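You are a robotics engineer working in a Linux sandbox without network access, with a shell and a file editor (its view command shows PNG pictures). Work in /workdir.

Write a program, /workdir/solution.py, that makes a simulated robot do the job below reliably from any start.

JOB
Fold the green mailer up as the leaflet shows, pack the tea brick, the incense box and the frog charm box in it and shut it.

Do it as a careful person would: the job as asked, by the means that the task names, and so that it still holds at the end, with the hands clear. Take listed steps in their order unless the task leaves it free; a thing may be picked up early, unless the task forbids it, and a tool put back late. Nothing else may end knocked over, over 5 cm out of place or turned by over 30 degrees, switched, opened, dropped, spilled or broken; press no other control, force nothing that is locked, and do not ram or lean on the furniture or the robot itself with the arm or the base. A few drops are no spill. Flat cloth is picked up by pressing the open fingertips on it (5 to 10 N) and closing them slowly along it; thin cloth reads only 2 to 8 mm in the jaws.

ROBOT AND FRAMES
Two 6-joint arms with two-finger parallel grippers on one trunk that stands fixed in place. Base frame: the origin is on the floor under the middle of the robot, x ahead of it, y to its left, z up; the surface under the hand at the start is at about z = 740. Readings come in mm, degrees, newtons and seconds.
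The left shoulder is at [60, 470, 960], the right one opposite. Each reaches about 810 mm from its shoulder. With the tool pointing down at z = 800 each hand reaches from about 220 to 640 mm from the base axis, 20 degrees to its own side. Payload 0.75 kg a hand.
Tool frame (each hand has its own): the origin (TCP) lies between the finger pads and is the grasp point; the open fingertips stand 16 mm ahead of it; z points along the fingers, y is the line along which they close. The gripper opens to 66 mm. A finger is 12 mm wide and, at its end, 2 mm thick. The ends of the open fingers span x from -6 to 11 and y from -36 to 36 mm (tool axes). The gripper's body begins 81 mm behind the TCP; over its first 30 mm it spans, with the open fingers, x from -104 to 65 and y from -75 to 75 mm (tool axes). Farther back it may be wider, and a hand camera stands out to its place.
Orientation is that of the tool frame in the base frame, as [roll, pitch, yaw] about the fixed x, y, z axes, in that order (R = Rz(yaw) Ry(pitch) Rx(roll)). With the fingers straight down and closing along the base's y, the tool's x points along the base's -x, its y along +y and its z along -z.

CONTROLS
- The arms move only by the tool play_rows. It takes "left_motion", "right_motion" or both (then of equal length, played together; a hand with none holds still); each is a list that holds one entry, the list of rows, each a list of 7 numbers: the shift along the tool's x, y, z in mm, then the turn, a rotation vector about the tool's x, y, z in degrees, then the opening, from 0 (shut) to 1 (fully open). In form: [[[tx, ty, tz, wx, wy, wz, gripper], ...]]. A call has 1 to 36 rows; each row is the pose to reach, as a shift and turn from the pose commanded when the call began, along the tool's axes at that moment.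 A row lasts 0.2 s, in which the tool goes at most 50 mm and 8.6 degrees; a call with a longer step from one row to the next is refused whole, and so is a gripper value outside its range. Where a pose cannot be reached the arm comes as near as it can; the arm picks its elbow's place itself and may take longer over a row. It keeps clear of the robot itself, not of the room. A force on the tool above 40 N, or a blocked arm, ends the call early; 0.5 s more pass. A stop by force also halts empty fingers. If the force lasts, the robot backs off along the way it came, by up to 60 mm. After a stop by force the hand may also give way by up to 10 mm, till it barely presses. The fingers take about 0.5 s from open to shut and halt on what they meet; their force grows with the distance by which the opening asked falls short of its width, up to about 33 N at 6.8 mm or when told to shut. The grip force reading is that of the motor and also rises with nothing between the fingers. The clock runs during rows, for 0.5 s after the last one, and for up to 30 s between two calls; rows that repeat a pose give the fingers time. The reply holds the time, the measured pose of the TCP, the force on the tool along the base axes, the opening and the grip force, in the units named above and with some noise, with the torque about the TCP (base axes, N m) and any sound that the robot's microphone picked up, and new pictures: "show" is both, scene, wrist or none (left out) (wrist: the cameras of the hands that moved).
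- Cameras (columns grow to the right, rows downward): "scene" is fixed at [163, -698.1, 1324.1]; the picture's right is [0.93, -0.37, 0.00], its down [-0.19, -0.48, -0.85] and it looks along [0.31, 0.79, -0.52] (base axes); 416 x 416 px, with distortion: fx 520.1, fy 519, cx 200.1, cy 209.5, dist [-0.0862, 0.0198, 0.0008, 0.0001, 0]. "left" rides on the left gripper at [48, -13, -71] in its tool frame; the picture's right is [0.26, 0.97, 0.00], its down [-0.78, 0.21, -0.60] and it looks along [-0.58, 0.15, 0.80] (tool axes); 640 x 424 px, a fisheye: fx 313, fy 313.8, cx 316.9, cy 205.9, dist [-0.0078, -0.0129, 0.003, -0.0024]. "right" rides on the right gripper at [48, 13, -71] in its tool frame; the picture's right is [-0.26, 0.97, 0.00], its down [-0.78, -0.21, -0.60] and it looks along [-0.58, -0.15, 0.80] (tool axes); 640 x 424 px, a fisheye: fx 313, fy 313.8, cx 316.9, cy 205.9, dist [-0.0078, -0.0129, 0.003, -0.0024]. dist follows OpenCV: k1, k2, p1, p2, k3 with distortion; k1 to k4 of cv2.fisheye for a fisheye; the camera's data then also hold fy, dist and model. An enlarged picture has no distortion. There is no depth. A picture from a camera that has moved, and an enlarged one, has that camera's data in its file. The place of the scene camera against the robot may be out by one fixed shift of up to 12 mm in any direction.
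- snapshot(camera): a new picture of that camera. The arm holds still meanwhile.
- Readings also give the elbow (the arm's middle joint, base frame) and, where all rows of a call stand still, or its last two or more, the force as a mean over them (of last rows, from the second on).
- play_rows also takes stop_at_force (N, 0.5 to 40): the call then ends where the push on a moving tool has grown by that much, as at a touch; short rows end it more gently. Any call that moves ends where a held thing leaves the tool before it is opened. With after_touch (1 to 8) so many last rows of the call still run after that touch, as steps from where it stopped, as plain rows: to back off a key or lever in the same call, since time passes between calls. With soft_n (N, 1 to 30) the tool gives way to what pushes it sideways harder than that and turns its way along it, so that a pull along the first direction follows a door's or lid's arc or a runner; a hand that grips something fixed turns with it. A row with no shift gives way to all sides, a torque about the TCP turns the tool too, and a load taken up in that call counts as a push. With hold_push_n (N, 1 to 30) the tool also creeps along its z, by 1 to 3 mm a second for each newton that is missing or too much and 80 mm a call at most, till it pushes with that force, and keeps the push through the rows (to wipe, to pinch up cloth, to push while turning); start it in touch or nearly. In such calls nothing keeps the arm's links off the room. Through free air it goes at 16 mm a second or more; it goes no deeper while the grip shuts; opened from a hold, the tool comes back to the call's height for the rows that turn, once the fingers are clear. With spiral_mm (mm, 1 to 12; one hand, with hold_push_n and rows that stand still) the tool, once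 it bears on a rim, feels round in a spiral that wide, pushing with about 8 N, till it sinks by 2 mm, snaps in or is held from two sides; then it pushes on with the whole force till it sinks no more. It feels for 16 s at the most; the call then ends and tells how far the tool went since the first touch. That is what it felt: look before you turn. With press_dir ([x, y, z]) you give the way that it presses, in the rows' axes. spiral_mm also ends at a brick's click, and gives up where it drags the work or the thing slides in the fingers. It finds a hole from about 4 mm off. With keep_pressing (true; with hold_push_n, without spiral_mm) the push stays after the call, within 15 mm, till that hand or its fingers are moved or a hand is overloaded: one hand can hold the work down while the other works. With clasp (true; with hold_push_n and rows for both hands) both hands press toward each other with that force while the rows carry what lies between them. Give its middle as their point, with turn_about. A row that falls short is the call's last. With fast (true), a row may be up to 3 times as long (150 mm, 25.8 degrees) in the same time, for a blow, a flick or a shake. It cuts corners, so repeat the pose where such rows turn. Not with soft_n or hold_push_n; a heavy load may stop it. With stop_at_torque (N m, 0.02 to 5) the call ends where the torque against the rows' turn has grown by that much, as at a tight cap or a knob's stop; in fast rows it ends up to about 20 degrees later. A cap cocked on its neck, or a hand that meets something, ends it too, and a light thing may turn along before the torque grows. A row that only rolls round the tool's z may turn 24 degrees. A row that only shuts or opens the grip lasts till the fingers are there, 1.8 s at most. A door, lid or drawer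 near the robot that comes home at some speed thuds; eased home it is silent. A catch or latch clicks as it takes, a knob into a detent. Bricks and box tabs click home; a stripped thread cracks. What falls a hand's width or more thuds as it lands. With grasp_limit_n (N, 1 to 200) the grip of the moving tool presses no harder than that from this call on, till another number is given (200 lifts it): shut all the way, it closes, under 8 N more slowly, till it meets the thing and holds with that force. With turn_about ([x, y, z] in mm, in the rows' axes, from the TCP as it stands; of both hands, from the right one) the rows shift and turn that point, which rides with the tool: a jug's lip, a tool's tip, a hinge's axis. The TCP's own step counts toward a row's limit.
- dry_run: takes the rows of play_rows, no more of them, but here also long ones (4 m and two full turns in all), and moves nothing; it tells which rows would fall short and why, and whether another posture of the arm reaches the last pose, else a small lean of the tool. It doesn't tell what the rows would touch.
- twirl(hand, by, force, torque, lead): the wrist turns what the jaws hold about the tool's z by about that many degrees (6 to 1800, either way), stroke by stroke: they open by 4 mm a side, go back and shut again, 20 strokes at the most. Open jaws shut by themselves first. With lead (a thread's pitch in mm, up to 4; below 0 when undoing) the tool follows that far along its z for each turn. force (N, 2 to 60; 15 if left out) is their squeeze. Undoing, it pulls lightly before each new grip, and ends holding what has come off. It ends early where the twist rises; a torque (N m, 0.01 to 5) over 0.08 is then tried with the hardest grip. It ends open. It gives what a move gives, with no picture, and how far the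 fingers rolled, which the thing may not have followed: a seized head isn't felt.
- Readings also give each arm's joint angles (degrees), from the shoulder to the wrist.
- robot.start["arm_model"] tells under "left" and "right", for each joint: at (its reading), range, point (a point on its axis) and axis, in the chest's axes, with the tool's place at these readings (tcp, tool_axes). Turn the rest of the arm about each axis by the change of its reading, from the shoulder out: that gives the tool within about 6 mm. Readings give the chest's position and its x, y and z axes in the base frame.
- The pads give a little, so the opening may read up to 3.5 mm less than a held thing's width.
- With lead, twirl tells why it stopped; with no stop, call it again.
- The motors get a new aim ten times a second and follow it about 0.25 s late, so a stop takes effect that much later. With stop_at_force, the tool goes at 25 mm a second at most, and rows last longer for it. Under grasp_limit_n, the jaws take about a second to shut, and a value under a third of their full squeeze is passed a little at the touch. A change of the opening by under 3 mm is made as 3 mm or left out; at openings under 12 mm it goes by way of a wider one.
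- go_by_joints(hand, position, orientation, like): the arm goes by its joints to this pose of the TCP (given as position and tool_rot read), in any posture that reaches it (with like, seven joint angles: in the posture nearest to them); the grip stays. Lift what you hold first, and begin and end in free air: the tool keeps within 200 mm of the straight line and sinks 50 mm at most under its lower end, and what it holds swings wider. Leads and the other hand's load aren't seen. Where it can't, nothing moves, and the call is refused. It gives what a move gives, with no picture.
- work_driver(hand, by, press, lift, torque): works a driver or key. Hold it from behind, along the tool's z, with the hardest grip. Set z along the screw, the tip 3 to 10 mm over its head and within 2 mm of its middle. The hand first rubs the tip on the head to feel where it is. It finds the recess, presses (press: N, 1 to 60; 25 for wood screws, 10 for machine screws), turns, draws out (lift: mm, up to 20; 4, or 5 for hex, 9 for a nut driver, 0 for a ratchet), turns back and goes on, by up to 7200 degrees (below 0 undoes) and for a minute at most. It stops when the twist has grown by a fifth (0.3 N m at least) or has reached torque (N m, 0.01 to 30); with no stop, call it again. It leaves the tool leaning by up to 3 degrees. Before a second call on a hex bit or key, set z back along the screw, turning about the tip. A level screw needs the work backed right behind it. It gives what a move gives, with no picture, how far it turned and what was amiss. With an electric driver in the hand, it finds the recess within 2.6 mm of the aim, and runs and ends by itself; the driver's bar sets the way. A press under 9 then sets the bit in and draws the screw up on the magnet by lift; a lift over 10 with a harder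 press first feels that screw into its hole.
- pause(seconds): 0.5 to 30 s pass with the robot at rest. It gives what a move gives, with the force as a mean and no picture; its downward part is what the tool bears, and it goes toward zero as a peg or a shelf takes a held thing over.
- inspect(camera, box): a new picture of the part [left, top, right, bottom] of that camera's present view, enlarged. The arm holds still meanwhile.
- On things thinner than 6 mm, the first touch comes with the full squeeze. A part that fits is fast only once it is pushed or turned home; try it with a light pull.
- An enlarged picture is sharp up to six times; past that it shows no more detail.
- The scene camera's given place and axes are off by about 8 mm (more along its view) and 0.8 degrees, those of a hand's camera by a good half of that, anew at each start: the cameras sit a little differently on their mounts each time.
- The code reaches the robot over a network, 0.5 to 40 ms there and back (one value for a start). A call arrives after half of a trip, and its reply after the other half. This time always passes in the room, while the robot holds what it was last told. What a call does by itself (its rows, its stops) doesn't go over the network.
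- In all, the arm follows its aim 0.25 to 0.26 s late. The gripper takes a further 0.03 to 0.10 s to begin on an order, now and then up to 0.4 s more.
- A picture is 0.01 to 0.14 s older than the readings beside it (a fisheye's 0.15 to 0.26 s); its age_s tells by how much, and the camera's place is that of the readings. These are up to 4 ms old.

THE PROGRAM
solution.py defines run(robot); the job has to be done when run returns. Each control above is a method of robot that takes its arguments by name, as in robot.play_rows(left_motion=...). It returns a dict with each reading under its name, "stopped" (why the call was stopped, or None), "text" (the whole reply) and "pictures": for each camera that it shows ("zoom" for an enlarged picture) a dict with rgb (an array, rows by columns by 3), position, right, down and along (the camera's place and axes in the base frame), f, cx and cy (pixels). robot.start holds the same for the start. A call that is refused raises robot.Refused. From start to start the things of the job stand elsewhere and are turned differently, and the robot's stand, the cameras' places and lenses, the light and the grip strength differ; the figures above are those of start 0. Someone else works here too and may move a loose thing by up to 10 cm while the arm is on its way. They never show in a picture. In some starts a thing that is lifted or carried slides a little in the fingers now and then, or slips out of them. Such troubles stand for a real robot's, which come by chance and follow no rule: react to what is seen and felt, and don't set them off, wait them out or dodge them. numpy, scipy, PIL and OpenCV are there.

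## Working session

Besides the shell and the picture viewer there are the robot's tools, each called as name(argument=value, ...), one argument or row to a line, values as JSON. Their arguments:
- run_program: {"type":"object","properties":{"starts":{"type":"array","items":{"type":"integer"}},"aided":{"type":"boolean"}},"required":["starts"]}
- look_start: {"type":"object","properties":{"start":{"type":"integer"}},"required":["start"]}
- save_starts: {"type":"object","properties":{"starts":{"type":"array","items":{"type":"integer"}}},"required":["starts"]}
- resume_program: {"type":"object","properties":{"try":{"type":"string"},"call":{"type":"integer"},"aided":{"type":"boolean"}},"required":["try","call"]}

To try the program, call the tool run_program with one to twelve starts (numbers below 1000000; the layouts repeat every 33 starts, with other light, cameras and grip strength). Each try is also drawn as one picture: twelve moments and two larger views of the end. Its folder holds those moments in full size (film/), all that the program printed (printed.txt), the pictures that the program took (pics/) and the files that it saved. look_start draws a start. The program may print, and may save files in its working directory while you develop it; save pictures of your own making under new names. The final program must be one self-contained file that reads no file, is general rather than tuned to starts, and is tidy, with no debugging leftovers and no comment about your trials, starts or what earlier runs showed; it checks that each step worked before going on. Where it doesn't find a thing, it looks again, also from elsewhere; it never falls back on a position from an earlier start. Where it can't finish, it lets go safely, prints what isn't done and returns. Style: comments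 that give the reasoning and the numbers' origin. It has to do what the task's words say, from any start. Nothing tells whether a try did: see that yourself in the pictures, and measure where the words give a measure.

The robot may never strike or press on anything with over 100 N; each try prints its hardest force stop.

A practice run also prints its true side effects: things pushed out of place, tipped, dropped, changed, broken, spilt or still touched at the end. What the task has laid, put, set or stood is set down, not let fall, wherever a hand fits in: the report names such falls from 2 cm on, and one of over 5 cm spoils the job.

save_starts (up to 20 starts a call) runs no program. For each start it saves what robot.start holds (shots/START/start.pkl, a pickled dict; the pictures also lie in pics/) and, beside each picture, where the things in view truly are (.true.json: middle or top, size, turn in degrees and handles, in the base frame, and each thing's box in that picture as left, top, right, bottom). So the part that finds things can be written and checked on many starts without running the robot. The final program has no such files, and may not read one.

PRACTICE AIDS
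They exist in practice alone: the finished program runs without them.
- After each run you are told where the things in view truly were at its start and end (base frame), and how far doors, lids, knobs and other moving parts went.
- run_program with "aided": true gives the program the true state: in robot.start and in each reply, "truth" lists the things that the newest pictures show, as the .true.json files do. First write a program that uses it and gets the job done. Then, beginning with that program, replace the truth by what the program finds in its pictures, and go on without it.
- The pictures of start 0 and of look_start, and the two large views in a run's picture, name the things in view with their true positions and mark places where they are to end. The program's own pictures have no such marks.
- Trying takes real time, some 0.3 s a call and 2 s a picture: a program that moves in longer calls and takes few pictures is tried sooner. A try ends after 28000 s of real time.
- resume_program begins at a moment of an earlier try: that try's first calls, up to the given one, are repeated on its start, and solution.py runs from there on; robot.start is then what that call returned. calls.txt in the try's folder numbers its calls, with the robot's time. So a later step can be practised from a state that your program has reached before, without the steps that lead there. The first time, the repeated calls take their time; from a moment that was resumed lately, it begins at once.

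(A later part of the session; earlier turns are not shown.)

```bash
cd /workdir/src; cat > mk.sh <<'E'
#!/bin/bash
# [ST="088_start25@382 088_start5@side1"] mk.sh trial.py embeds those states;  mk.sh alone builds the final program
cd /workdir/src; cat [a-s]_*.py > ../solution.py
if [ -n "$1" ]; then
  if [ -n "$ST" ]; then python3 - >> ../solution.py <<PY
import glob,sys,os,pickle
out=[]
for spec in '$ST'.split():
    d,name=spec.split('@'); d='/workdir/runs/'+d; marks=[l.split() for l in open(d+'/marks.txt')]
    n=int(name if name.isdigit() else dict(marks)[name]); f=f'{d}/at_{n}.pkl'
    if not os.path.exists(f):
        st=pickle.load(open(d+'/state_%s.pkl'%[m for m,c in marks if int(c)<=n][-1],'rb'))
        e=[x for x in pickle.load(open(d+'/log.pkl','rb')) if x['n']==n][0]
        if name.isdigit():
            for k in(1,-1): st['arms'][k].update(e['arm'][k])
            st['mailer']=e['mailer']; st['rest'].update(n=n,side=e['side'],seen={},t=e.get('time',0))
        pickle.dump(st,open(f,'wb'))
    out.append(open(f,'rb').read()); print(spec,n,file=sys.stderr)
print('STATE=',out)
PY
  fi
  cat z_dev.py "$@" >> ../solution.py
fi
python3 -m py_compile ../solution.py
E
python3 - <<'E'
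def sub(f,a,b):
    s=open(f).read(); assert s.count(a)==1,(f,a); open(f,'w').write(s.replace(a,b))
g='g_fold.py'
s=open(g).read()
a=s.index('    def roll_strokes('); b=s.index('        self.peek(\'over\')')
s=s[:a]+'''    def roll_strokes(self):
        """Poses in which a finger stands the side up and cracks the crease at its top, in which the inner finger then
        rolls the inner wall over while the outer one comes in behind the side wall, and takes it down into the box."""
        def pose(side, top, inner, reach, lean, clear, force):
            shape = list(zip(SIDE_CREASES, (side, top, inner)))
            point = self.spot(('inner', 1), vec(np.interp(reach, (-11, 8, 59), (-28, -12, -2)), INNER + reach, -1), shape)
            across = self.spot(('side', 1), vec(0, TOP, -clear), shape) - point
            gap = max(across @ vec(0, cos(lean), -sin(lean)), across[1] / cos(lean))
            push = force * self.placed(('inner', 1), shape)[0] @ vec(0, sin(20), cos(20))
            return finger_at(point, turn(-6 * Y) @ upright(180, 0, lean), Y, np.clip(gap / 66, 0, 1), push)

        def through(*keys):
            return [pose(*a + k * (b - a)) for a, b in zip(keys, keys[1:]) for k in steps(0, 1, 6 / np.abs(b - a).max())]
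        # Of the two creases at the top, the one that gives first takes most of the bend, and the tab goes home only
        # if that is shared. So the finger's flank first bears on the very fold between them, and its tip then close
        # to it till the first crease is square. The tab scrapes over the floor, and would jam there unless the
        # finger is low on the wall.
        side, top, inner = (self.fold(name) for name in SIDE_CREASES)
        first = vec(side - 5, top, inner, 8, 15, 18, 0)
        crack = [vec(90, 0, 42, -11, -15, 18, 1), vec(90, 15, 27, -11, -15, 18, 20), vec(90, 30, 12, -11, -15, 18, 20)]
        over = [vec(90, 25, 35, 7.5, 26, 15, 2), vec(90, 35, 42, 8, 26, 3, 6), vec(90, 55, 52, 9, 26, 1.5, 7),
                vec(90, 88, 60, 15, 24, 1.5, 5)]
        down = through(over[-1], vec(90, 80, 75, 59, -5, 1.5, 0), vec(90, 70, 108, 59, -5, -3, 0))
        if top + inner < 80:
            rise = [pose(*first).moved(vec(0, 42, 75)), pose(*first).moved(42 * Y), pose(*first),
                    *through(first, vec(72, 3, 42, 5, 10, 18, 0), crack[0])]
            return rise, through(*crack), through(vec(90, 20, 22, -11, -15, 18, 0), vec(88, 18, 32, 2, 10, 18, 0), *over), down
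        # An inner wall that has been rolled before would jam on the ears, so the outer finger does the lifting, with
        # the hand lying over so far that the inner finger stays above it.
        rise = [finger_at(self.spot(('side', 1), vec(-12, SIDE + min(np.interp(a, (60, 90), (50, 56)) / sin(a), 64), -1.5), {('side', 1): a}),
                          turn(-6 * Y) @ upright(201, 0, 33), -Y) for a in [side - 5, *steps(side - 5, 90, 5)]]
        again = [vec(90, top, inner, 8, 26, 1.5, 2), vec(90, top + 10, inner + 5, 8, 22, 1.5, 11), vec(90, 85, inner, 12, 10, 1.5, 9)]
        rise = [rise[0].moved(vec(0, 14, 50)), rise[0].moved(vec(0, 10, 4)), *rise, pose(90, top - 20, inner, 8, 26, 1.5, 0), pose(*again[0])]
        return rise, [], through(*again), through(again[-1], vec(90, 80, inner, 59, -5, 1.5, 0), vec(90, 70, 108, 59, -5, -3, 0))

    def roll_side(self):
        """Rolls the inner wall over, squeezes it to the side wall and presses both down till the tab clicks."""
        arm = self.own
        if self.fold(*SIDE_CREASES[1:]) < 165:
            self.locked.discard(self.side)
        if not self.other.push.any() or self.aim(self.other).at[2] < 30:
            self.hands_off()
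            self.locate()
            stroke = sum(self.roll_strokes(), [])
            self.hold_front(self.sweep(arm, stroke + [stroke[-1].moved(90 * UP, grip=.5)]), force=14)
        (rise, crack, over, down), holder = self.roll_strokes(), self.aim(self.other)
        self.approach(arm, rise + crack + over + down)
        self.go(arm, *rise, speed=10)
        self.peek('stood')
        if crack:
            self.go_both(crack, [holder.moved(push=holder.push - .75 * pose.push[1] * Y) for pose in crack])
            self.peek('cracked')
        self.go_both(over, [holder], speed=4)
        self.peek('rolled')
        self.go(arm, *down, speed=4)
'''+s[b:]
open(g,'w').write(s)
sub('z_dev.py',"if tag in('stood',","if tag in('stood','cracked',")
j='j_plan.py'
sub(j,"                    self.keep_in_place()\n","                    self.keep_in_place(1 if tried[stage] else 2.2)\n")
sub(j,"def keep_in_place(self):","def keep_in_place(self, limit):")
sub(j,"self.astray(*self.station) > 2.2:","self.astray(*self.station) > limit:")
sub(j,"(lambda _: self.stand_back_wall(), ","(lambda n: self.stand_back_wall((-1, 1)[n % 2]), ")
sub(g,'''    def stand_back_wall(self):
        """Folding the ears has bent the back wall out again: a push on the lid's wing stands it up."""
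''','''    def stand_back_wall(self, side):
        """Folding the ears has bent the back wall out again: a push on the lid's wing stands it up."""
        self.face(side)
''')
E
cat > t3.py <<'E'
def trial(b):
    if not b.T:
        b.mailer=Mailer(*SQUARE_PLACE,{'front':70,'back':85,'lid':0,'tuck':15,**{(w+' ear',s):90 for w in('front','back') for s in(1,-1)},('side',1):33,('top',1):2,('inner',1):31}); b.station=SQUARE_PLACE
    b.stirred=True; b.locate(); b.report_stage('roll',0,0); b.roll_side(); b.locate(); b.report_stage('rolled',0,0)
E
V=2 L=14 python3 dry.py t3.py | cut -c1-150 | grep -v "^#" | head -12; grep -h "sides.*stage 2 \[1, 1, 0" <(for s in 25 19 5 21; do ../dev/tr.sh 088_start$s; done) | cut -c1-60; sed -n '378,400p' ../runs/088_start25/calls.txt | cut -c1-60
```

```text
      ease/deck/hand/table/leaf/low y left [ 67 163  50 202 207   0] right [ 67 163  50 201 207   0]
     choose (90, 0, -46) 14.5
      ease/deck/hand/table/leaf/low y right [ 17  42  50  56 161 -49]
      ease/deck/hand/table/leaf/low y left [  29   76   50  102  188 -207]
      ease/deck/hand/table/leaf/low y left [ 44  76  60 130 215   0] right [ 32  93  60  68 180   0]
      ease/deck/hand/table/leaf/low y left [ 28  81  60  97 187   0] right [ 32  93  60  68 180   0]
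      ease/deck/hand/table/leaf/low y left [  31   83   35   89  165 -107]
      ease/deck/hand/table/leaf/low y left [  39   86   42   89  165 -102]
      ease/deck/hand/table/leaf/low y left [  42   86   50   97  166 -102]
      ease/deck/hand/table/leaf/low y left [  42   86   22   97  166 -118]
      ease/deck/hand/table/leaf/low y left [ 43  87  50 138 192   0]
      ease/deck/hand/table/leaf/low y left [ 43  87  50 138 192   0] right [ 16  93  50  68 176   0]
382 # sides 1 stage 2 [1, 1, 0] m 400 1 -0 S+=32 I+=31
377 # sides 1 stage 2 [1, 1, 0] m 400 -2 -1 S+=33 T+=1 I+=35
364 # sides 1 stage 2 [1, 1, 0] m 395 1 0 S+=32 T+=1 I+=31
471 # sides -1 stage 2 [1, 1, 0] m 390 3 1 S-=38 T-=1 I-=32
440 # sides 1 stage 2 [1, 1, 0] m 404 4 2 S+=32 T+=21 I+=12
536 # sides -1 stage 2 [1, 1, 0] m 406 3 2 S-=40 T-=1 I-=31
378 1063.6 s play_rows
379 1065.5 s play_rows
380 1068.8 s play_rows
381 1068.8 s snapshot
382 1068.8 s inspect
383 1070.2 s play_rows
384 1072.3 s play_rows
385 1080.1 s play_rows
386 1082.8 s play_rows
387 1082.8 s snapshot
388 1082.8 s snapshot
389 1087.9 s play_rows
390 1089.2 s go_by_joints
391 1090.8 s play_rows
392 1094.1 s play_rows
393 1097.4 s play_rows
394 1097.4 s snapshot
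395 1105.2 s play_rows
396 1108.7 s play_rows
397 1114.8 s play_rows
398 1114.9 s inspect
399 1119.0 s play_rows
400 1119.0 s inspect
```

```bash
cd /workdir/src; wc -l *.py; cat t3.py; cat mk.sh; cat z_dev.py
```

```text
    73 a_math.py
   165 b_arm.py
   139 c_card.py
   174 d_see.py
    50 dry.py
   286 e_move.py
    33 f_job.py
   457 g_fold.py
    84 h_shut.py
   185 i_pack.py
   159 j_plan.py
    26 k_look.py
     6 t1.py
     5 t2.py
     4 t3.py
    92 z_dev.py
  1938 total
def trial(b):
    if not b.T:
        b.mailer=Mailer(*SQUARE_PLACE,{'front':70,'back':85,'lid':0,'tuck':15,**{(w+' ear',s):90 for w in('front','back') for s in(1,-1)},('side',1):33,('top',1):2,('inner',1):31}); b.station=SQUARE_PLACE
    b.stirred=True; b.locate(); b.report_stage('roll',0,0); b.roll_side(); b.locate(); b.report_stage('rolled',0,0)
#!/bin/bash
# [ST="088_start25@382 088_start5@side1"] mk.sh trial.py embeds those states;  mk.sh alone builds the final program
cd /workdir/src; cat [a-s]_*.py > ../solution.py
if [ -n "$1" ]; then
  if [ -n "$ST" ]; then python3 - >> ../solution.py <<PY
import glob,sys,os,pickle
out=[]
for spec in '$ST'.split():
    d,name=spec.split('@'); d='/workdir/runs/'+d; marks=[l.split() for l in open(d+'/marks.txt')]
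    n=int(name if name.isdigit() else dict(marks)[name]); f=f'{d}/at_{n}.pkl'
    if not os.path.exists(f):
        st=pickle.load(open(d+'/state_%s.pkl'%[m for m,c in marks if int(c)<=n][-1],'rb'))
        e=[x for x in pickle.load(open(d+'/log.pkl','rb')) if x['n']==n][0]
        if name.isdigit():
            for k in(1,-1): st['arms'][k].update(e['arm'][k])
            st['mailer']=e['mailer']; st['rest'].update(n=n,side=e['side'],seen={},t=e.get('time',0))
        pickle.dump(st,open(f,'wb'))
    out.append(open(f,'rb').read()); print(spec,n,file=sys.stderr)
print('STATE=',out)
PY
  fi
  cat z_dev.py "$@" >> ../solution.py
fi
python3 -m py_compile ../solution.py


import pickle, time, traceback
from PIL import Image
np.set_printoptions(precision=1, suppress=True, linewidth=200)
TRUE={'front wall':'front','back wall':'back','lid':'lid','tuck flap':'tuck'}
for _w,_s in(('left',1),('right',-1)):
    for _a,_b in(('front ear','front ear'),('back ear','back ear'),('lid wing','wing'),('outer wall','side'),('wall top','top'),('inner wall','inner')): TRUE[f'{_w} {_a}']=(_b,_s)
def short(k): return k if isinstance(k,str) else ''.join(w[0] for w in k[0].split()).upper()+'-+'[k[1]>0]
def fm(v,k=0): return ' '.join(f'%.{k}f'%x for x in v)
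class Dev(Job):
    def __init__(s,robot):
        super().__init__(robot); s.log=[]; s.T={}; s.n=0; s.k=0; s.off=np.zeros(3); s.t=0
        if 'STATE' in globals():
            st=min(map(pickle.loads,STATE),key=lambda st:sum(norm(a.q-st['arms'][k]['q'])+norm(a.shoulder-st['arms'][k]['shoulder'])+100*abs(st['rest'].get('t',0)-robot.start['time']) for k,a in s.arms.items()))
            for k,a in s.arms.items(): a.__dict__.update(st['arms'][k])
            s.__dict__.update(st['rest']); s.mailer=Mailer(*st['mailer']); s.face(s.side); s.stirred=True
            for i,v in zip(s.items,st.get('items',[])): i.at,i.yaw=v
        s.note(robot.start,'start')
    def say(s,*w):
        with open('trace.txt','a') as f: print(s.n,*[round(x,1) if isinstance(x,float) else x for x in w],file=f)
    def mark(s,name):
        m=s.mailer
        st={'arms':{k:a.__dict__ for k,a in s.arms.items()},'mailer':(m.x,m.y,m.yaw,m.folds),'rest':{k:v for k,v in s.__dict__.items() if k not in('robot','arms','own','other','mailer','log','items')},'items':[(i.at,i.yaw) for i in s.items]}
        pickle.dump(st,open(f'state_{name}.pkl','wb')); open('marks.txt','a').write(f'{name} {s.n}\n'); s.say('== mark',name,'t',s.t)
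    def note(s,r,control):
        for t in r.get('truth') or []: s.T[t['name'].replace('green mailer ','')]=dict(t,n=s.n)
        m=s.mailer; s.t=r.get('time',s.t)
        s.log.append(dict(r,control=control,n=s.n,side=s.side,off=s.off,mailer=m and (m.x,m.y,m.yaw,dict(m.folds)),items=[(i.at,i.yaw) for i in s.items],arm={k:dict(q=a.q,goal=a.goal,gap=a.gap,errors=a.errors,grip=a.grip,sent=a.sent,push=a.push) for k,a in s.arms.items()}))
    def call(s,control,**kw):
        try: r=super().call(control,**kw)
        except s.robot.Refused as e: s.n+=1; s.say('! refused',control,str(e)[:200]); raise
        s.n+=1; s.note(r,control)
        odd=[l for l in r['text'].split('\n') if not l.startswith(('left_','right_','chest','time')) and 'joints allow' not in l and 'stops so far' not in l and l.strip()]
        if odd and control=='play_rows': s.say('!',str(odd)[:250])
        return r
    def true_place(s):
        t=s.T['green mailer']; A=[(0,0)]; B=[t['centre'][:2]]
        for n,xy in(('front wall',(-50.5,0)),('back wall',(50.5,0)),('left outer wall',(0,88.3)),('right outer wall',(0,-88.3))):
            if n in s.T and s.T[n]['n']==t['n']: A.append(xy); B.append(s.T[n]['pivot'][:2])
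        A=np.array(A,float);B=np.array(B,float)
        return least_squares(lambda x:np.r_[(A@rz(x[2])[:2,:2].T+x[:2]-B).ravel(),wrap(x[2]-t['yaw']-90)],[*B[0],wrap(t['yaw']+90)]).x
    def true_folds(s,age=99999): return {k:s.T[n]['now'] for n,k in TRUE.items() if n in s.T and s.T[n]['n']>=s.n-age}
    def tie(s):
        p=s.true_place(); m=s.mailer; d=m.yaw-p[2]; s.off=np.r_[vec(m.x,m.y)-rz(d)[:2,:2]@p[:2],d]; s.say('tie',p,s.off)
    def cheat(s):
        p=s.true_place(); xy=rz(s.off[2])[:2,:2]@p[:2]+s.off[:2]; s.mailer=Mailer(*xy,p[2]+s.off[2],{**s.mailer.folds,**s.true_folds(1)})
    def see_mailer(s,views):
        s.log[-1]['use']=('mailer',len(views)); n=s.n; expected=dict(s.mailer.folds); s.cheat(); known=s.true_folds(); new=s.true_folds(1)
        for k in PANELS:
            if k!='base' and k not in new and abs(expected[k]-known.get(k,0))>3:
                arms=sorted((v[0] for v in views),key=lambda a:a.sign!=(s.side if isinstance(k,str) else k[1])); A,o=s.mailer.placements()[k]
                for a in arms:
                    s.zoom(a,s.frame.T@(A@PANELS[k][3].mean(0)+o-s.mailer.origin),25); new.update(s.true_folds(0))
                    if k in new: break
        s.mailer=s.mailer.changed(new); s.log[-1-(s.n-n)]['folds']=new; s.stirred=False
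    def peek(s,tag=''):
        if not s.T: return
        if tag in('stood','cracked','rolled','over','down','pulled',12,21,27): s.zoom(s.own,None)
        t=s.T['green mailer']; F=s.frame.T; a=s.own; o=s.other; p=s.true_place()
        s.say('  ',tag,'at',fm(s.where(a).at),'miss',fm(s.where(a).at-s.aim(a).at,1),'F',fm(F@a.force),'gap',a.gap,'| oF',fm(F@o.force),'| m',fm((*p,t['tilt']),1),s.changes())
    def zoom(s,a,point,half=60):
        tcp,R=a.pose(a.q); p=s.mailer.origin+s.frame@(s.where(a).at if point is None else point)
        cam=dict(position=tcp+R@vec(48,-13*a.sign,-71),right=R@vec(.26*a.sign,.97,0),down=R@vec(-.78,.21*a.sign,-.6),along=R@vec(-.58,.15*a.sign,.8),f=313,cx=317,cy=206,model='fisheye',dist=[0,0,0,0])
        u,v=np.clip(project(cam,p)[0],(half,half),(640-half,424-half)); s.call('inspect',camera=a.name,box=[int(u-half),int(v-half),int(u+half),int(v+half)])
    def true_item(s,item):
        t=s.T[item.name]; item.at=np.r_[rz(s.off[2])[:2,:2]@t['centre'][:2]+s.off[:2],t['foot_top_z'][0]]; item.yaw=t['yaw']+s.off[2]; s.things[item.name]=item.cloud()
    def see_items(s,view):
        s.log[-1]['use']=('items',)
        for i in s.items:
            if i.name in s.T: s.true_item(i)
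    def look_at(s,item,arm): s.photo(arm); s.log[-1]['use']=('item',item.name); s.true_item(item)
    def peek_arm(s,a,tag):
        if not s.T: return
        p=s.true_place()
        its=[f"{i.name[:3]} {fm(rz(-p[2])@(vec(*t['centre'])-vec(*p[:2],TABLE)))} {wrap(2*(t['yaw']-p[2]))/2:.0f}/{t['tilt']}" for i in s.items for t in[s.T[i.name]] if t['n']==s.n]
        s.say('  ',tag,'at',fm(s.where(a).at),'miss',fm(s.where(a).at-s.aim(a).at,1),'F',fm(s.frame.T@a.force),'gap',a.gap,'| m',fm(p,1),*its)
    def changes(s):
        seen=s.__dict__.setdefault('seen',{}); new={k:v for k,v in s.true_folds().items() if abs(v-seen.get(k,0))>1.5}; seen.update(new)
        return ' '.join(f'{short(k)}={v:.0f}' for k,v in new.items())
    def report(s,*w): s.say('    ',*w)
    def report_stage(s,what,stage,tried):
        m=s.mailer; s.say('#',what,s.side,'stage',stage,tried,'m',fm((m.x,m.y,m.yaw)),s.changes())
    def report_trouble(s,e): s.say('TROUBLE',repr(e)[:200],[f'{f.name}:{f.lineno}' for f in traceback.extract_tb(e.__traceback__)][1:7])
    def save(s):
        pickle.dump(s.log,open('log.pkl','wb'))
def run(robot):
    b=Dev(robot)
    try: trial(b); print('END',b.n,b.t)
    except Exception as e:
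        b.report_trouble(e); print('FAIL',b.n,repr(e)[:200]); b.save(); b.recover()
    finally: b.save()
```

```bash
cd /workdir/src; cat g_fold.py
```

```text
    # -- Helpers for all steps. Panels are named as for the left side: 1 is the own side, -1 the other.

    def key(self, name):
        return name if isinstance(name, str) else (name[0], name[1] * self.side)

    def fold(self, *names):
        return sum(self.mailer.folds[self.key(name)] for name in names)

    def shaped(self, shape):
        return self.mailer.changed({self.key(name): fold for name, fold in shape.items()})

    def expect(self, shape):
        self.mailer = self.shaped(shape)

    def placed(self, name, changes=()):
        return folded({**{panel: self.fold(panel) for panel in PANELS}, **dict(changes)})[name]

    def spot(self, name, point, changes=()):
        """Where a point of the flat blank's panel is, with the given creases changed."""
        axes, shift = self.placed(name, changes)
        return axes @ point + shift

    def riding(self, name, pose, changes=()):
        """A pose given against the flat blank's panel, carried along with it."""
        axes, shift = self.placed(name, changes)
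        return Pose(axes @ pose.at + shift, axes @ pose.axes, pose.grip, axes @ pose.push)

    def standing(self, without=()):
        """Points on whatever stands up from the table, save the named panels and items."""
        cloud = np.vstack([self.mailer.cloud([self.key(name) for name in without]),
                           *(points for name, points in self.things.items() if name not in without)])
        return cloud[cloud[:, 2] > TABLE + 8]

    def is_free(self, arm, stroke, need=6):
        """Whether the arm can make the stroke at ease, and without touching anything that stands."""
        ease, rows = self.rehearse(arm, stroke)
        cloud = self.obstacles(arm)
        cloud = cloud[cloud[:, 2] > TABLE + 8]
        return ease > 15 and all(hand_distance(*arm.pose(q), grip, cloud) > need for q, grip, _ in rows)

    def clearance(self, arm, stroke, cloud, avoid=np.zeros((0, 3))):
        """The least room in a stroke: at the joints, from deck, leaflet and table, from the cloud, and from the
        space that the other hand needs. Each is counted so that 15 is just enough."""
        room, rows = self.rehearse(arm, stroke)
        if room < 16:
            return room - 100
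        for q, grip, _ in rows[::2]:
            at = arm.pose(q)
            points = hand_points(*at, grip)
            room = min(room, deck_distance(points) + 5, leaflet_distance(points) + 30,
                       points[-len(BODY_POINTS):, 2].min() - TABLE + 10,
                       hand_distance(*at, grip, cloud) + 12, hand_distance(*at, grip, avoid) - 8)
        return room

    def ranked(self, arm, strokes, without=PANELS, avoid=np.zeros((0, 3))):
        """The strokes {(look, lean aside, ...): parts}, those first that leave the arm most room. They may touch the
        panels in `without`."""
        cloud = self.standing(without)
        scores = {stance: min(self.clearance(arm, sum(parts, []), cloud, avoid), 32) - abs(stance[1]) / 5
                  for stance, parts in strokes.items()}
        order = sorted(scores, key=scores.get, reverse=True)
        self.report('choose', order[0], scores[order[0]])
        return [strokes[stance] for stance in order if stance == order[0] or scores[stance] > 8]

    def lift_off(self, arm, step=None):
        """Takes the force off, then the hand away: back along its fingers, unless told otherwise."""
        pose = self.aim(arm).moved(push=NONE)
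        step = -50 * pose.axes[:, 2] if step is None else step
        self.go(arm, pose)
        self.go(arm, pose.moved(step / 5), pose.moved(step), speed=10)

    def let_go(self, arm):
        held = self.aim(arm).moved(push=NONE)
        if arm.gap > 1:
            self.go(arm, held, held, *[held.moved(grip=max(arm.grip, .45))] * 3, grasp_limit_n=200)
        self.lift_off(arm)

    def stand_back(self, arm):
        self.swing(arm, vec(*self.WATCH), 1)

    def hands_off(self):
        for arm in self.arms.values():
            if arm.push.any():
                self.let_go(arm)
        for arm in self.arms.values():
            self.stand_back(arm)

    def press(self, arm, force):
        """Leans on what lies under the hand."""
        arm.goal = arm.q.copy()
        self.play({arm: [(arm.goal, arm.grip, -k * force * UP) for k in (.5, 1)]})
        if abs(arm.force[2] - force) > 4:
            self.play({arm: [(arm.goal, arm.grip, arm.push + np.clip(arm.force[2] - force, -8, 8) * UP)]})
        self.report('press', (self.frame.T @ arm.force).round())

    def check_hold(self):
        """A hand that takes hold drags the mailer a little; more than that means that it has missed."""
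        was = self.mailer
        self.locate()
        if norm(self.mailer.origin - was.origin) > 15 or abs(wrap(self.mailer.yaw - was.yaw)) > 8:
            raise Trouble('the mailer is not where it was')

    def pin(self, points, stroke, shapes=(), force=24, stay=False):
        """The other hand pins the mailer to the table, at one of the points where it is clear of the own hand's
        stroke and of the shapes that the card will take. Returns whether there was such a place."""
        card = np.vstack([self.standing(), *(self.shaped(shape).cloud() for shape in shapes)])
        spot = self.mailer.origin + self.frame @ vec(*points[0], CARD)[:3]
        card = card[(card[:, 2] > TABLE + 8) & (np.linalg.norm(card - spot, axis=1) > 14)]
        hand, held = self.sweep(self.own, stroke), self.aim(self.other)
        if held.push.any() and any(norm(held.at[:2] - point[:2]) < 12 for point in points):
            if hand_distance(*self.to_base(held), 0, card) > 6 and hand_distance(*self.to_base(held), 0, hand) > 22:
                return True
        for pose in self.free_poses(self.other, points, hand, card)[:40]:
            for arm in self.arms.values():
                if arm.push.any():
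                    self.let_go(arm)
            if not stay:
                self.stand_back(self.own)
            down = [pose.moved(-height * pose.axes[:, 2]) for height in (50, 12, 0)]
            if self.is_free(self.other, down[:2], 1):
                self.report('pin', pose.at, pose.axes[:, 2], hand_distance(*self.to_base(pose), 0, card))
                self.approach(self.other, down)
                self.go(self.other, down[1], speed=10)
                self.go(self.other, down[2], speed=2)
                self.press(self.other, force)
                if not stay:
                    self.check_hold()
                return True
        return False

    def prepare(self, strokes, points, shapes=(), without=PANELS, force=24, pinned=None):
        """Takes the best of the own hand's strokes for which the other can pin the mailer (during its first `pinned`
        parts, or all), and goes to its start. Returns its parts."""
        for parts in self.ranked(self.own, strokes, without)[:5]:
            if self.pin(points, sum(parts[:pinned], []), shapes, force):
                self.approach(self.own, sum(parts, []))
                return parts
        raise Trouble('no place to hold the mailer')

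    def slide(self, x, y, yaw):
        """Both hands press on the blank and slide it to a new place."""
        self.hands_off()
        self.face(1)
        step, spin = self.frame.T @ (vec(x, y, TABLE) - self.mailer.origin), wrap(yaw - self.mailer.yaw)
        shares = np.r_[0, steps(0, 1, 1 / max(norm(step) / 8, abs(spin) / 2.5, 1))]
        flat, strokes = self.fold('back') < 5, []
        for arm in (self.own, self.other):
            if flat:
                places = [(along, 115, CARD) for along in (0, 40, 85, 170)]
            elif arm.sign in self.locked:
                places = [(0, 85, 70)]
            else:
                rise = np.cumsum([0] + [self.fold((name, arm.sign)) for name, _ in SIDE_CREASES])
                places = [(0, out, CARD) for out, creases in ((175, 3), (148, 1), (125, 1), (50, 0), (10, 0)) if rise[creases] < 5]
            options, cloud = [], self.obstacles(arm)
            cloud = cloud[cloud[:, 2] > TABLE + 8]
            for (along, out, height), look, lean, ahead in itertools.product(places, range(0, 360, 30), (0, 12, 24), (0, -12)):
                axes = upright(look, ahead, lean * arm.sign)
                stroke = [Pose(rz(spin * k) @ vec(along, out * arm.sign, height + 1) + step * k,
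                               rz(-self.mailer.yaw if flat else spin * k) @ axes) for k in shares]
                moments = [self.to_base(stroke[k]) for k in (0, len(stroke) // 2, -1)]
                room = min(28, *(max(map(arm.ease, arm.postures(*at)), default=0) for at in moments))
                if room > 15:
                    # The blank may overhang the table's near edge, so it is pressed only where it is sure to lie.
                    room = min(room, hand_distance(*moments[0], 0, cloud[cloud[:, 2] > TABLE + height]) + 12,
                               *(min(deck_distance(hand_points(*at, 0)), at[0][0] - TABLE_EDGE + 5) for at in moments))
                if room > 15:
                    options.append((room - along / 100 + out / 100 + flat * lean / 10, stroke))
            for _, stroke in sorted(options, key=lambda option: -option[0]):
                path = [stroke[0].moved(-60 * stroke[0].axes[:, 2]), *stroke]
                if self.rehearse(arm, path)[0] > 15 and self.is_free(arm, [path[0], path[1].moved(8 * UP)], 3):
                    break
            else:
                raise Trouble('the blank lies out of reach')
            self.report('slide', stroke[0].at, stroke[0].axes[:, 2])
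            strokes.append(stroke)
            self.approach(arm, path)
        self.go_both(*([s[0].moved(-9 * s[0].axes[:, 2])] for s in strokes), speed=10)
        self.go_both(*([s[0].moved(-2 * UP), s[0].moved(push=-13 * UP)] for s in strokes), speed=2)
        # The table's friction would hold the soft arms back: it is fed forward.
        self.go_both(*([b.moved(push=arm.push + 5 * (b.at - a.at) / max(norm(b.at - a.at), 1)) for a, b in zip(s, s[1:])]
                       for s, arm in zip(strokes, self.arms.values())))
        self.peek('slid')
        self.go_both(*([s[-1].moved(push=-6 * UP), s[-1], s[-1], s[-1].moved(-60 * s[-1].axes[:, 2])] for s in strokes), speed=8)
        self.mailer = self.mailer.changed({'x': x, 'y': y, 'yaw': yaw})

    # -- Raising panels that lie flat

    def rim(self, flap, angle, height=0.):
        """The flap's edge, on its outer face, with the creases bent by `angle` in all."""
        return self.spot(flap.panel, vec(*flap.edge, height), dict.fromkeys(flap.creases, angle / len(flap.creases)))

    def scoop(self, flap, top, hold, preload):
        """Lifts a flap that lies flat. One finger is set on the table beside its cut edge, and the jaws press it
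        against that edge with a limited force, so that friction carries the edge up."""
        arm, way, first = self.own, flap.way, max(self.fold(*flap.creases), 0)

        def rise(angle):
            return self.rim(flap, angle, CARD / 2) - self.rim(flap, first, CARD / 2)

        beside = self.rim(flap, first) * (1, 1, 0) + 7 * way
        path = [60 * UP, NONE, rise(top / 2), rise(top), rise(top) + 40 * UP]
        stroke, = self.prepare({stance: [[finger_at(beside + step, flap.tool(stance, 10), -way) for step in path]]
                                for stance in STANCES}, hold)
        self.go(arm, stroke[1].moved(12 * UP), speed=10)
        self.go(arm, stroke[1].moved(-UP), speed=2)
        self.press(arm, 8)
        # The leaning jaw climbs as it closes, and would slip off the top of the edge: it is kept pressed down.
        holder, start = self.aim(self.other), self.aim(arm).moved(grip=0)
        touch = min(3, .4 * preload)
        self.go(arm, *[start.moved(push=-10 * UP - touch * way * k) for k in (0, 0, 0, .5, 1, 1, 1)], grasp_limit_n=touch)
        if arm.gap < 30:
            raise Trouble('the finger missed the edge')
        start = start.moved(-(66 - arm.gap) / 2 * sin(10) * UP)
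        # The table holds the blank with only a quarter of the holder's force, so the holder pushes back.
        self.go(self.other, holder.moved(push=holder.push + .6 * preload * way))
        self.go(arm, *[start.moved(push=-10 * UP - preload * way * k) for k in (.5, .75, 1, 1)], grasp_limit_n=.5 * preload)
        self.peek('loaded')
        lever = norm(rise(first + 60))
        angles = first + np.cumsum(np.minimum(np.arange(60) / 2, 4)) * 57.3 / lever  # a gentle start, then 4 mm a row
        self.go(arm, *(start.moved(rise(a), push=min((a - first) / 4, preload / 5) * flap.along(a + 90) - preload * flap.along(.6 * a))
                       for a in [*angles[angles < top], top]))
        self.peek('up')
        self.go_both([self.aim(arm).moved(push=NONE, grip=1)] * 3, [holder])
        self.go(arm, stroke[-1], speed=10, grasp_limit_n=200)
        self.expect(dict.fromkeys(flap.creases, set_after(top) / len(flap.creases)))

    def behind(self, flap, look, angle, lean, depth, grip):
        """A finger behind the flap, its tip `depth` past the edge. Till the flap leans away from the finger, its
        edge bears on the finger's face: the pad, or with the jaws shut the flank, which tapers by 25 degrees."""
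        face = 90 - lean + (0 if grip else 25)
        tip = self.rim(flap, angle) - depth * flap.along(max(face, angle))
        tip[2] = max(tip[2], 6)
        return finger_at(tip, flap.tool(look, lean), -flap.way, grip)

    def cam(self, flap, stance, angles, leans, depth, grip):
        """Poses that take a raised flap through the angles by its edge. `leans` pairs angles with the hand's lean."""
        poses = [self.behind(flap, stance, a, np.interp(a, *leans), depth, grip) for a in angles]
        start = poses[0].moved(11 * flap.way)
        return [start.moved(50 * UP + 14 * flap.way), start, *poses]

    def arc(self, flap, stance, keys, grip=0):
        """Poses of a fingertip on a flap's outer face, through keys of distance from the crease, angle and lean."""
        crease = PANELS[flap.creases[0]][2]
        hinge = vec(*flap.edge, CARD / 2) * (1 - np.abs(flap.way)) + crease * flap.way
        keys = np.array(keys, float)
        keys = [keys[0]] + [a + k * (b - a) for a, b in zip(keys, keys[1:]) for k in steps(0, 1, 5 / max(abs(b - a)[1], 5))]
        return [finger_at(hinge + radius * flap.along(angle) + 2.5 * flap.along(angle - 90), flap.tool(stance, lean),
                          -flap.way, grip) for radius, angle, lean in keys]

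    def push_over(self, flap, hold, stances, stroke_for, forces=()):
        """Bends a wall over with the stroke, in the stance that suits it best, pressing it down before the way back."""
        there, back = self.prepare({stance: stroke_for(stance) for stance in stances}, hold,
                                   [dict.fromkeys(flap.creases, a) for a in steps(0, 165 if forces else 90, 15)])
        self.go(self.own, *there, speed=12)
        self.peek('there')
        for force in forces:
            self.go(self.own, *[there[-1].moved(push=-k * force * UP) for k in (.8, 1, 1)])
            self.peek(force)
        self.go(self.own, *back, speed=12)
        self.expect(dict.fromkeys(flap.creases, 85))

    def lift_by(self, flap, crease, give, top, holds, last_lean):
        """Pinches a raised flap and pulls the panels that it hangs on up by it, about `crease`. That gives by some
        degrees already while the flap is stood up."""
        arm, first = self.own, self.fold(*flap.creases) - 10
        shares = np.maximum([self.fold(name) for name in flap.creases], 1)
        angles = [self.fold(crease) + give, *steps(self.fold(crease) + give, top, 5)]
        leans = np.interp(angles, (0, top / 2, top), (10, 5, last_lean))
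        shapes = [{crease: a, **dict(zip(flap.creases, (90 - lean - a) * shares / shares.sum()))} for a, lean in zip(angles, leans)]
        grasp = vec(*flap.edge, CARD / 2) - 24 * flap.way

        def strokes(stance):
            grab = self.cam(flap, stance, [first, *steps(first, 80, 4)], [(30, 80), (22, 10)], 24, .7)
            return grab, [Pose(self.spot(flap.panel, grasp, shape), flap.tool(stance, lean)) for shape, lean in zip(shapes, leans)]
        grab, pull = self.prepare({stance: strokes(stance) for stance in STANCES}, holds[0], pinned=1)
        self.go(arm, *grab[1:], speed=10)
        self.peek('cam')
        self.go(arm, *[finger_at(pull[0].at + 1.5 * flap.way, pull[0].axes, -flap.way, g) for g in (.6, .5, .4, .3, .2, .1, 0, 0)])
        self.expect(shapes[0])
        self.peek('pinched')
        if not .8 < arm.gap < 6:
            raise Trouble('the flap is not in the jaws')
        if not self.pin(holds[1], pull, shapes[::3], stay=True):
            raise Trouble('no place to hold the mailer')
        self.go(arm, *pull, speed=12)
        self.peek('pulled')
        rest = pull[int(len(pull) * .6)]
        self.go(arm, *pull[:int(len(pull) * .6):-1], rest, rest.moved(grip=.8), rest.moved(grip=.8))
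        self.go(arm, rest.moved(60 * UP, grip=.8))
        self.expect({**{name: shapes[0][name] / 2 for name in flap.creases}, crease: set_after(top)})

    # -- The front and back walls and their ears

    def raise_back(self):
        flap = Flap(['back'], 'back', (LID, -35))
        over = [(56, min(self.fold('back') - 5, 70), 62), (56, 75, 56), (56, 100, 35), (58, 135, 10), (59, 158, 0)]

        def stroke(stance):
            poses = self.arc(flap, stance, over)
            away = [poses[0].moved(vec(90, 0, 30)), poses[0].moved(vec(40, 0, 0))]
            return away + poses, poses[::-1] + away[::-1]
        self.push_over(flap, [(0, -145), (0, -152)], itertools.product((0, 45, -45, 90, -90, 112, -112), (0, 12, 24, 34)), stroke, (16, 23, 29))

    def raise_front(self):
        flap = Flap(['front'], 'front', (-117.8, -55))
        first = self.fold('front') - 10

        def stroke(stance):
            leans = [(60, 110, 135, 165), (12, 18, 28, 35)]
            lift = self.cam(flap, stance, [first, *steps(first, first + 12, 2), *steps(first + 12, 100, 4)], leans, 14, 1)
            over = [(54, 104, 18), (57, 135, 28), (58, 158, 35)]
            back = self.arc(flap, stance, over[::-1] + [(54, 70, 18)], .45)
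            return lift + self.arc(flap, stance, over, .45), back + [back[-1].moved(60 * UP)]
        self.push_over(flap, [(0, -145), (10, -152)], STANCES, stroke, (16, 23, 29))

    def fold_ear(self, wall, top):
        """Sweeps an ear in with the shut hand, which lies well over to pass under the lid's wing. The push ends low
        on the ear, where it has little leverage to bend the wall back."""
        arm, ear, way = self.own, (wall + ' ear', 1), PANELS[wall][1][0]
        first = min(self.fold(ear) - 25, -35)

        def stroke(look, leans, headings):
            poses = []
            for angle in [first, *steps(first, top, 6)]:
                shape = {ear: angle, wall: np.interp(angle, (-10, 50, 100, 150), (self.fold(wall), 85, 78, 68))}
                point = vec(way * (WALL + np.interp(angle, (80, 140), (27, 15))), EAR + 33, -2)
                axes = upright(look, 0, np.interp(angle, (60, top), leans))
                poses.append(Pose(self.spot(ear, point, shape), rz(way * np.interp(angle, (0, 70, top), headings)) @ axes))
            leave = poses[:-int((top - 65) / 6):-1]
            return [poses[0].moved(-60 * poses[0].axes[:, 2]), *poses], leave + [leave[-1].moved(vec(0, 40, 40))]
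        ends = {'back': [((55, 55), (-25, 5, 30)), ((55, 55), (-15, 10, 35))],
                'front': [((45, 35), (-8, 5, 25)), ((40, 25), (0, 15, 35))]}[wall]
        push, leave = self.prepare({(look, 0, *end): stroke(look, *end) for look in range(0, 360, 30) for end in ends},
                                   BASE_POINTS + [(0, -125)], without=['front', 'back', ear])
        self.go(arm, *push, speed=10)
        self.peek('in')
        self.go(arm, *leave)
        self.expect({ear: set_after(top), wall: min(self.fold(wall), 70)})

    def stand_back_wall(self, side):
        """Folding the ears has bent the back wall out again: a push on the lid's wing stands it up."""
        self.face(side)
        first = self.fold('back') - 12

        def stroke(stance):
            axes = rz(-28) @ upright(stance[0], 0, 60 + stance[1] / 2)
            poses = [Pose(self.spot(('wing', 1), vec(WALL + 112, 116, -2), {'back': a}), axes) for a in [first, *steps(first, 96, 4)]]
            return [poses[0].moved(-50 * axes[:, 2]), *poses], [poses[-6], poses[-6].moved(-50 * axes[:, 2])]
        self.push_over(Flap(['back'], 'back', (LID, 0)), BASE_POINTS + [(0, -125)], itertools.product(range(0, 360, 30), ASIDE), stroke)

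    # -- The side walls

    def hold_front(self, avoid, depth=17, force=10):
        """The other hand pinches the front wall, stands it upright and bears down on it, which holds the whole box."""
        arm, first = self.other, self.fold('front')

        def stroke(look, aside):
            # As far out as the finger's flank, which widens by 25 degrees, still misses the side wall.
            y = -74 - depth * sin(aside) / cos(aside) + (3 + .47 * depth / cos(aside)) / cos(aside)

            def at(angle, grip=0.):
                pose = Pose((-117.8 + depth, y, CARD / 2), ry(-90) @ upright(look, 0, aside), grip)
                return self.riding('front', pose, {'front': angle})
            enter = at(first, .45)
            return [enter.moved(-45 * enter.axes[:, 2]), enter, at(first), at(first)], [at(a) for a in [first, *steps(first, 91, 3)]]
        strokes = {(look, 0, aside): stroke(look, aside) for look in (90, -90) for aside in (-25, -33, -40, -46)}
        enter, pull = self.ranked(arm, strokes, ['front'], avoid)[0]
        self.approach(arm, enter + pull)
        self.go(arm, *enter, speed=10)
        self.go(arm, *pull, *[pull[-1].moved(push=-force * UP)] * 2, speed=4)
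        self.expect({'front': 91})
        self.peek('front held')
        self.check_hold()

    def roll_strokes(self):
        """Poses in which a finger stands the side up and cracks the crease at its top, in which the inner finger then
        rolls the inner wall over while the outer one comes in behind the side wall, and takes it down into the box."""
        def pose(side, top, inner, reach, lean, clear, force):
            shape = list(zip(SIDE_CREASES, (side, top, inner)))
            point = self.spot(('inner', 1), vec(np.interp(reach, (-11, 8, 59), (-28, -12, -2)), INNER + reach, -1), shape)
            across = self.spot(('side', 1), vec(0, TOP, -clear), shape) - point
            gap = max(across @ vec(0, cos(lean), -sin(lean)), across[1] / cos(lean))
            push = force * self.placed(('inner', 1), shape)[0] @ vec(0, sin(20), cos(20))
            return finger_at(point, turn(-6 * Y) @ upright(180, 0, lean), Y, np.clip(gap / 66, 0, 1), push)

        def through(*keys):
            return [pose(*a + k * (b - a)) for a, b in zip(keys, keys[1:]) for k in steps(0, 1, 6 / np.abs(b - a).max())]
        # Of the two creases at the top, the one that gives first takes most of the bend, and the tab goes home only
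        # if that is shared. So the finger's flank first bears on the very fold between them, and its tip then close
        # to it till the first crease is square. The tab scrapes over the floor, and would jam there unless the
        # finger is low on the wall.
        side, top, inner = (self.fold(name) for name in SIDE_CREASES)
        first = vec(side - 5, top, inner, 8, 15, 18, 0)
        crack = [vec(90, 0, 42, -11, -15, 18, 1), vec(90, 15, 27, -11, -15, 18, 20), vec(90, 30, 12, -11, -15, 18, 20)]
        over = [vec(90, 25, 35, 7.5, 26, 15, 2), vec(90, 35, 42, 8, 26, 3, 6), vec(90, 55, 52, 9, 26, 1.5, 7),
                vec(90, 88, 60, 15, 24, 1.5, 5)]
        down = through(over[-1], vec(90, 80, 75, 59, -5, 1.5, 0), vec(90, 70, 108, 59, -5, -3, 0))
        if top + inner < 80:
            rise = [pose(*first).moved(vec(0, 42, 75)), pose(*first).moved(42 * Y), pose(*first),
                    *through(first, vec(72, 3, 42, 5, 10, 18, 0), crack[0])]
            return rise, through(*crack), through(vec(90, 20, 22, -11, -15, 18, 0), vec(88, 18, 32, 2, 10, 18, 0), *over), down
        # An inner wall that has been rolled before would jam on the ears, so the outer finger does the lifting, with
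        # the hand lying over so far that the inner finger stays above it.
        rise = [finger_at(self.spot(('side', 1), vec(-12, SIDE + min(np.interp(a, (60, 90), (50, 56)) / sin(a), 64), -1.5), {('side', 1): a}),
                          turn(-6 * Y) @ upright(201, 0, 33), -Y) for a in [side - 5, *steps(side - 5, 90, 5)]]
        again = [vec(90, top, inner, 8, 26, 1.5, 2), vec(90, top + 10, inner + 5, 8, 22, 1.5, 11), vec(90, 85, inner, 12, 10, 1.5, 9)]
        rise = [rise[0].moved(vec(0, 14, 50)), rise[0].moved(vec(0, 10, 4)), *rise, pose(90, top - 20, inner, 8, 26, 1.5, 0), pose(*again[0])]
        return rise, [], through(*again), through(again[-1], vec(90, 80, inner, 59, -5, 1.5, 0), vec(90, 70, 108, 59, -5, -3, 0))

    def roll_side(self):
        """Rolls the inner wall over, squeezes it to the side wall and presses both down till the tab clicks."""
        arm = self.own
        if self.fold(*SIDE_CREASES[1:]) < 165:
            self.locked.discard(self.side)
        if not self.other.push.any() or self.aim(self.other).at[2] < 30:
            self.hands_off()
            self.locate()
            stroke = sum(self.roll_strokes(), [])
            self.hold_front(self.sweep(arm, stroke + [stroke[-1].moved(90 * UP, grip=.5)]), force=14)
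        (rise, crack, over, down), holder = self.roll_strokes(), self.aim(self.other)
        self.approach(arm, rise + crack + over + down)
        self.go(arm, *rise, speed=10)
        self.peek('stood')
        if crack:
            self.go_both(crack, [holder.moved(push=holder.push - .75 * pose.push[1] * Y) for pose in crack])
            self.peek('cracked')
        self.go_both(over, [holder], speed=4)
        self.peek('rolled')
        self.go(arm, *down, speed=4)
        self.peek('over')
        clamp = Pose((-2, 85, 14), turn(-6 * Y) @ upright(180))
        self.go(arm, down[-1].moved(grip=0), down[-1].moved(grip=0), clamp, clamp)
        for squeeze, forces in ((10, (10, 18, 24, 24)), (19, (12, 22, 29, 29))):
            if self.side not in self.locked:
                self.go(arm, clamp, clamp, *(clamp.moved(push=-force * UP) for force in forces), grasp_limit_n=squeeze)
                self.peek('down')
                self.go(arm, clamp, clamp)
        self.go(arm, *(clamp.moved(grip=grip) for grip in (.2, .3, .4, .5, .5)), grasp_limit_n=200)
        self.lift_off(arm, 90 * UP)
        self.expect(dict(zip(SIDE_CREASES, (90, 78, 102))))
        self.check_hold()
        if self.fold(*SIDE_CREASES[1:]) < 165:
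            return
        top = Pose((0, 83, 70), turn(-12 * Y) @ upright(180, 0, 8))
        self.approach(arm, [top.moved(40 * UP), top])
        self.go(arm, top.moved(10 * UP))
        self.go(arm, top, speed=2)
        for force in (12, 21, 27):
            self.go(arm, *[top.moved(push=-force * UP)] * 2)
            self.peek(force)
            if force > 20 and self.side in self.locked:
                break
        self.lift_off(arm)
        if self.side in self.locked:
            self.expect(dict.fromkeys([*SIDE_CREASES, 'front', 'back', ('front ear', 1), ('back ear', 1)], 90))
            self.let_go(self.other)
```

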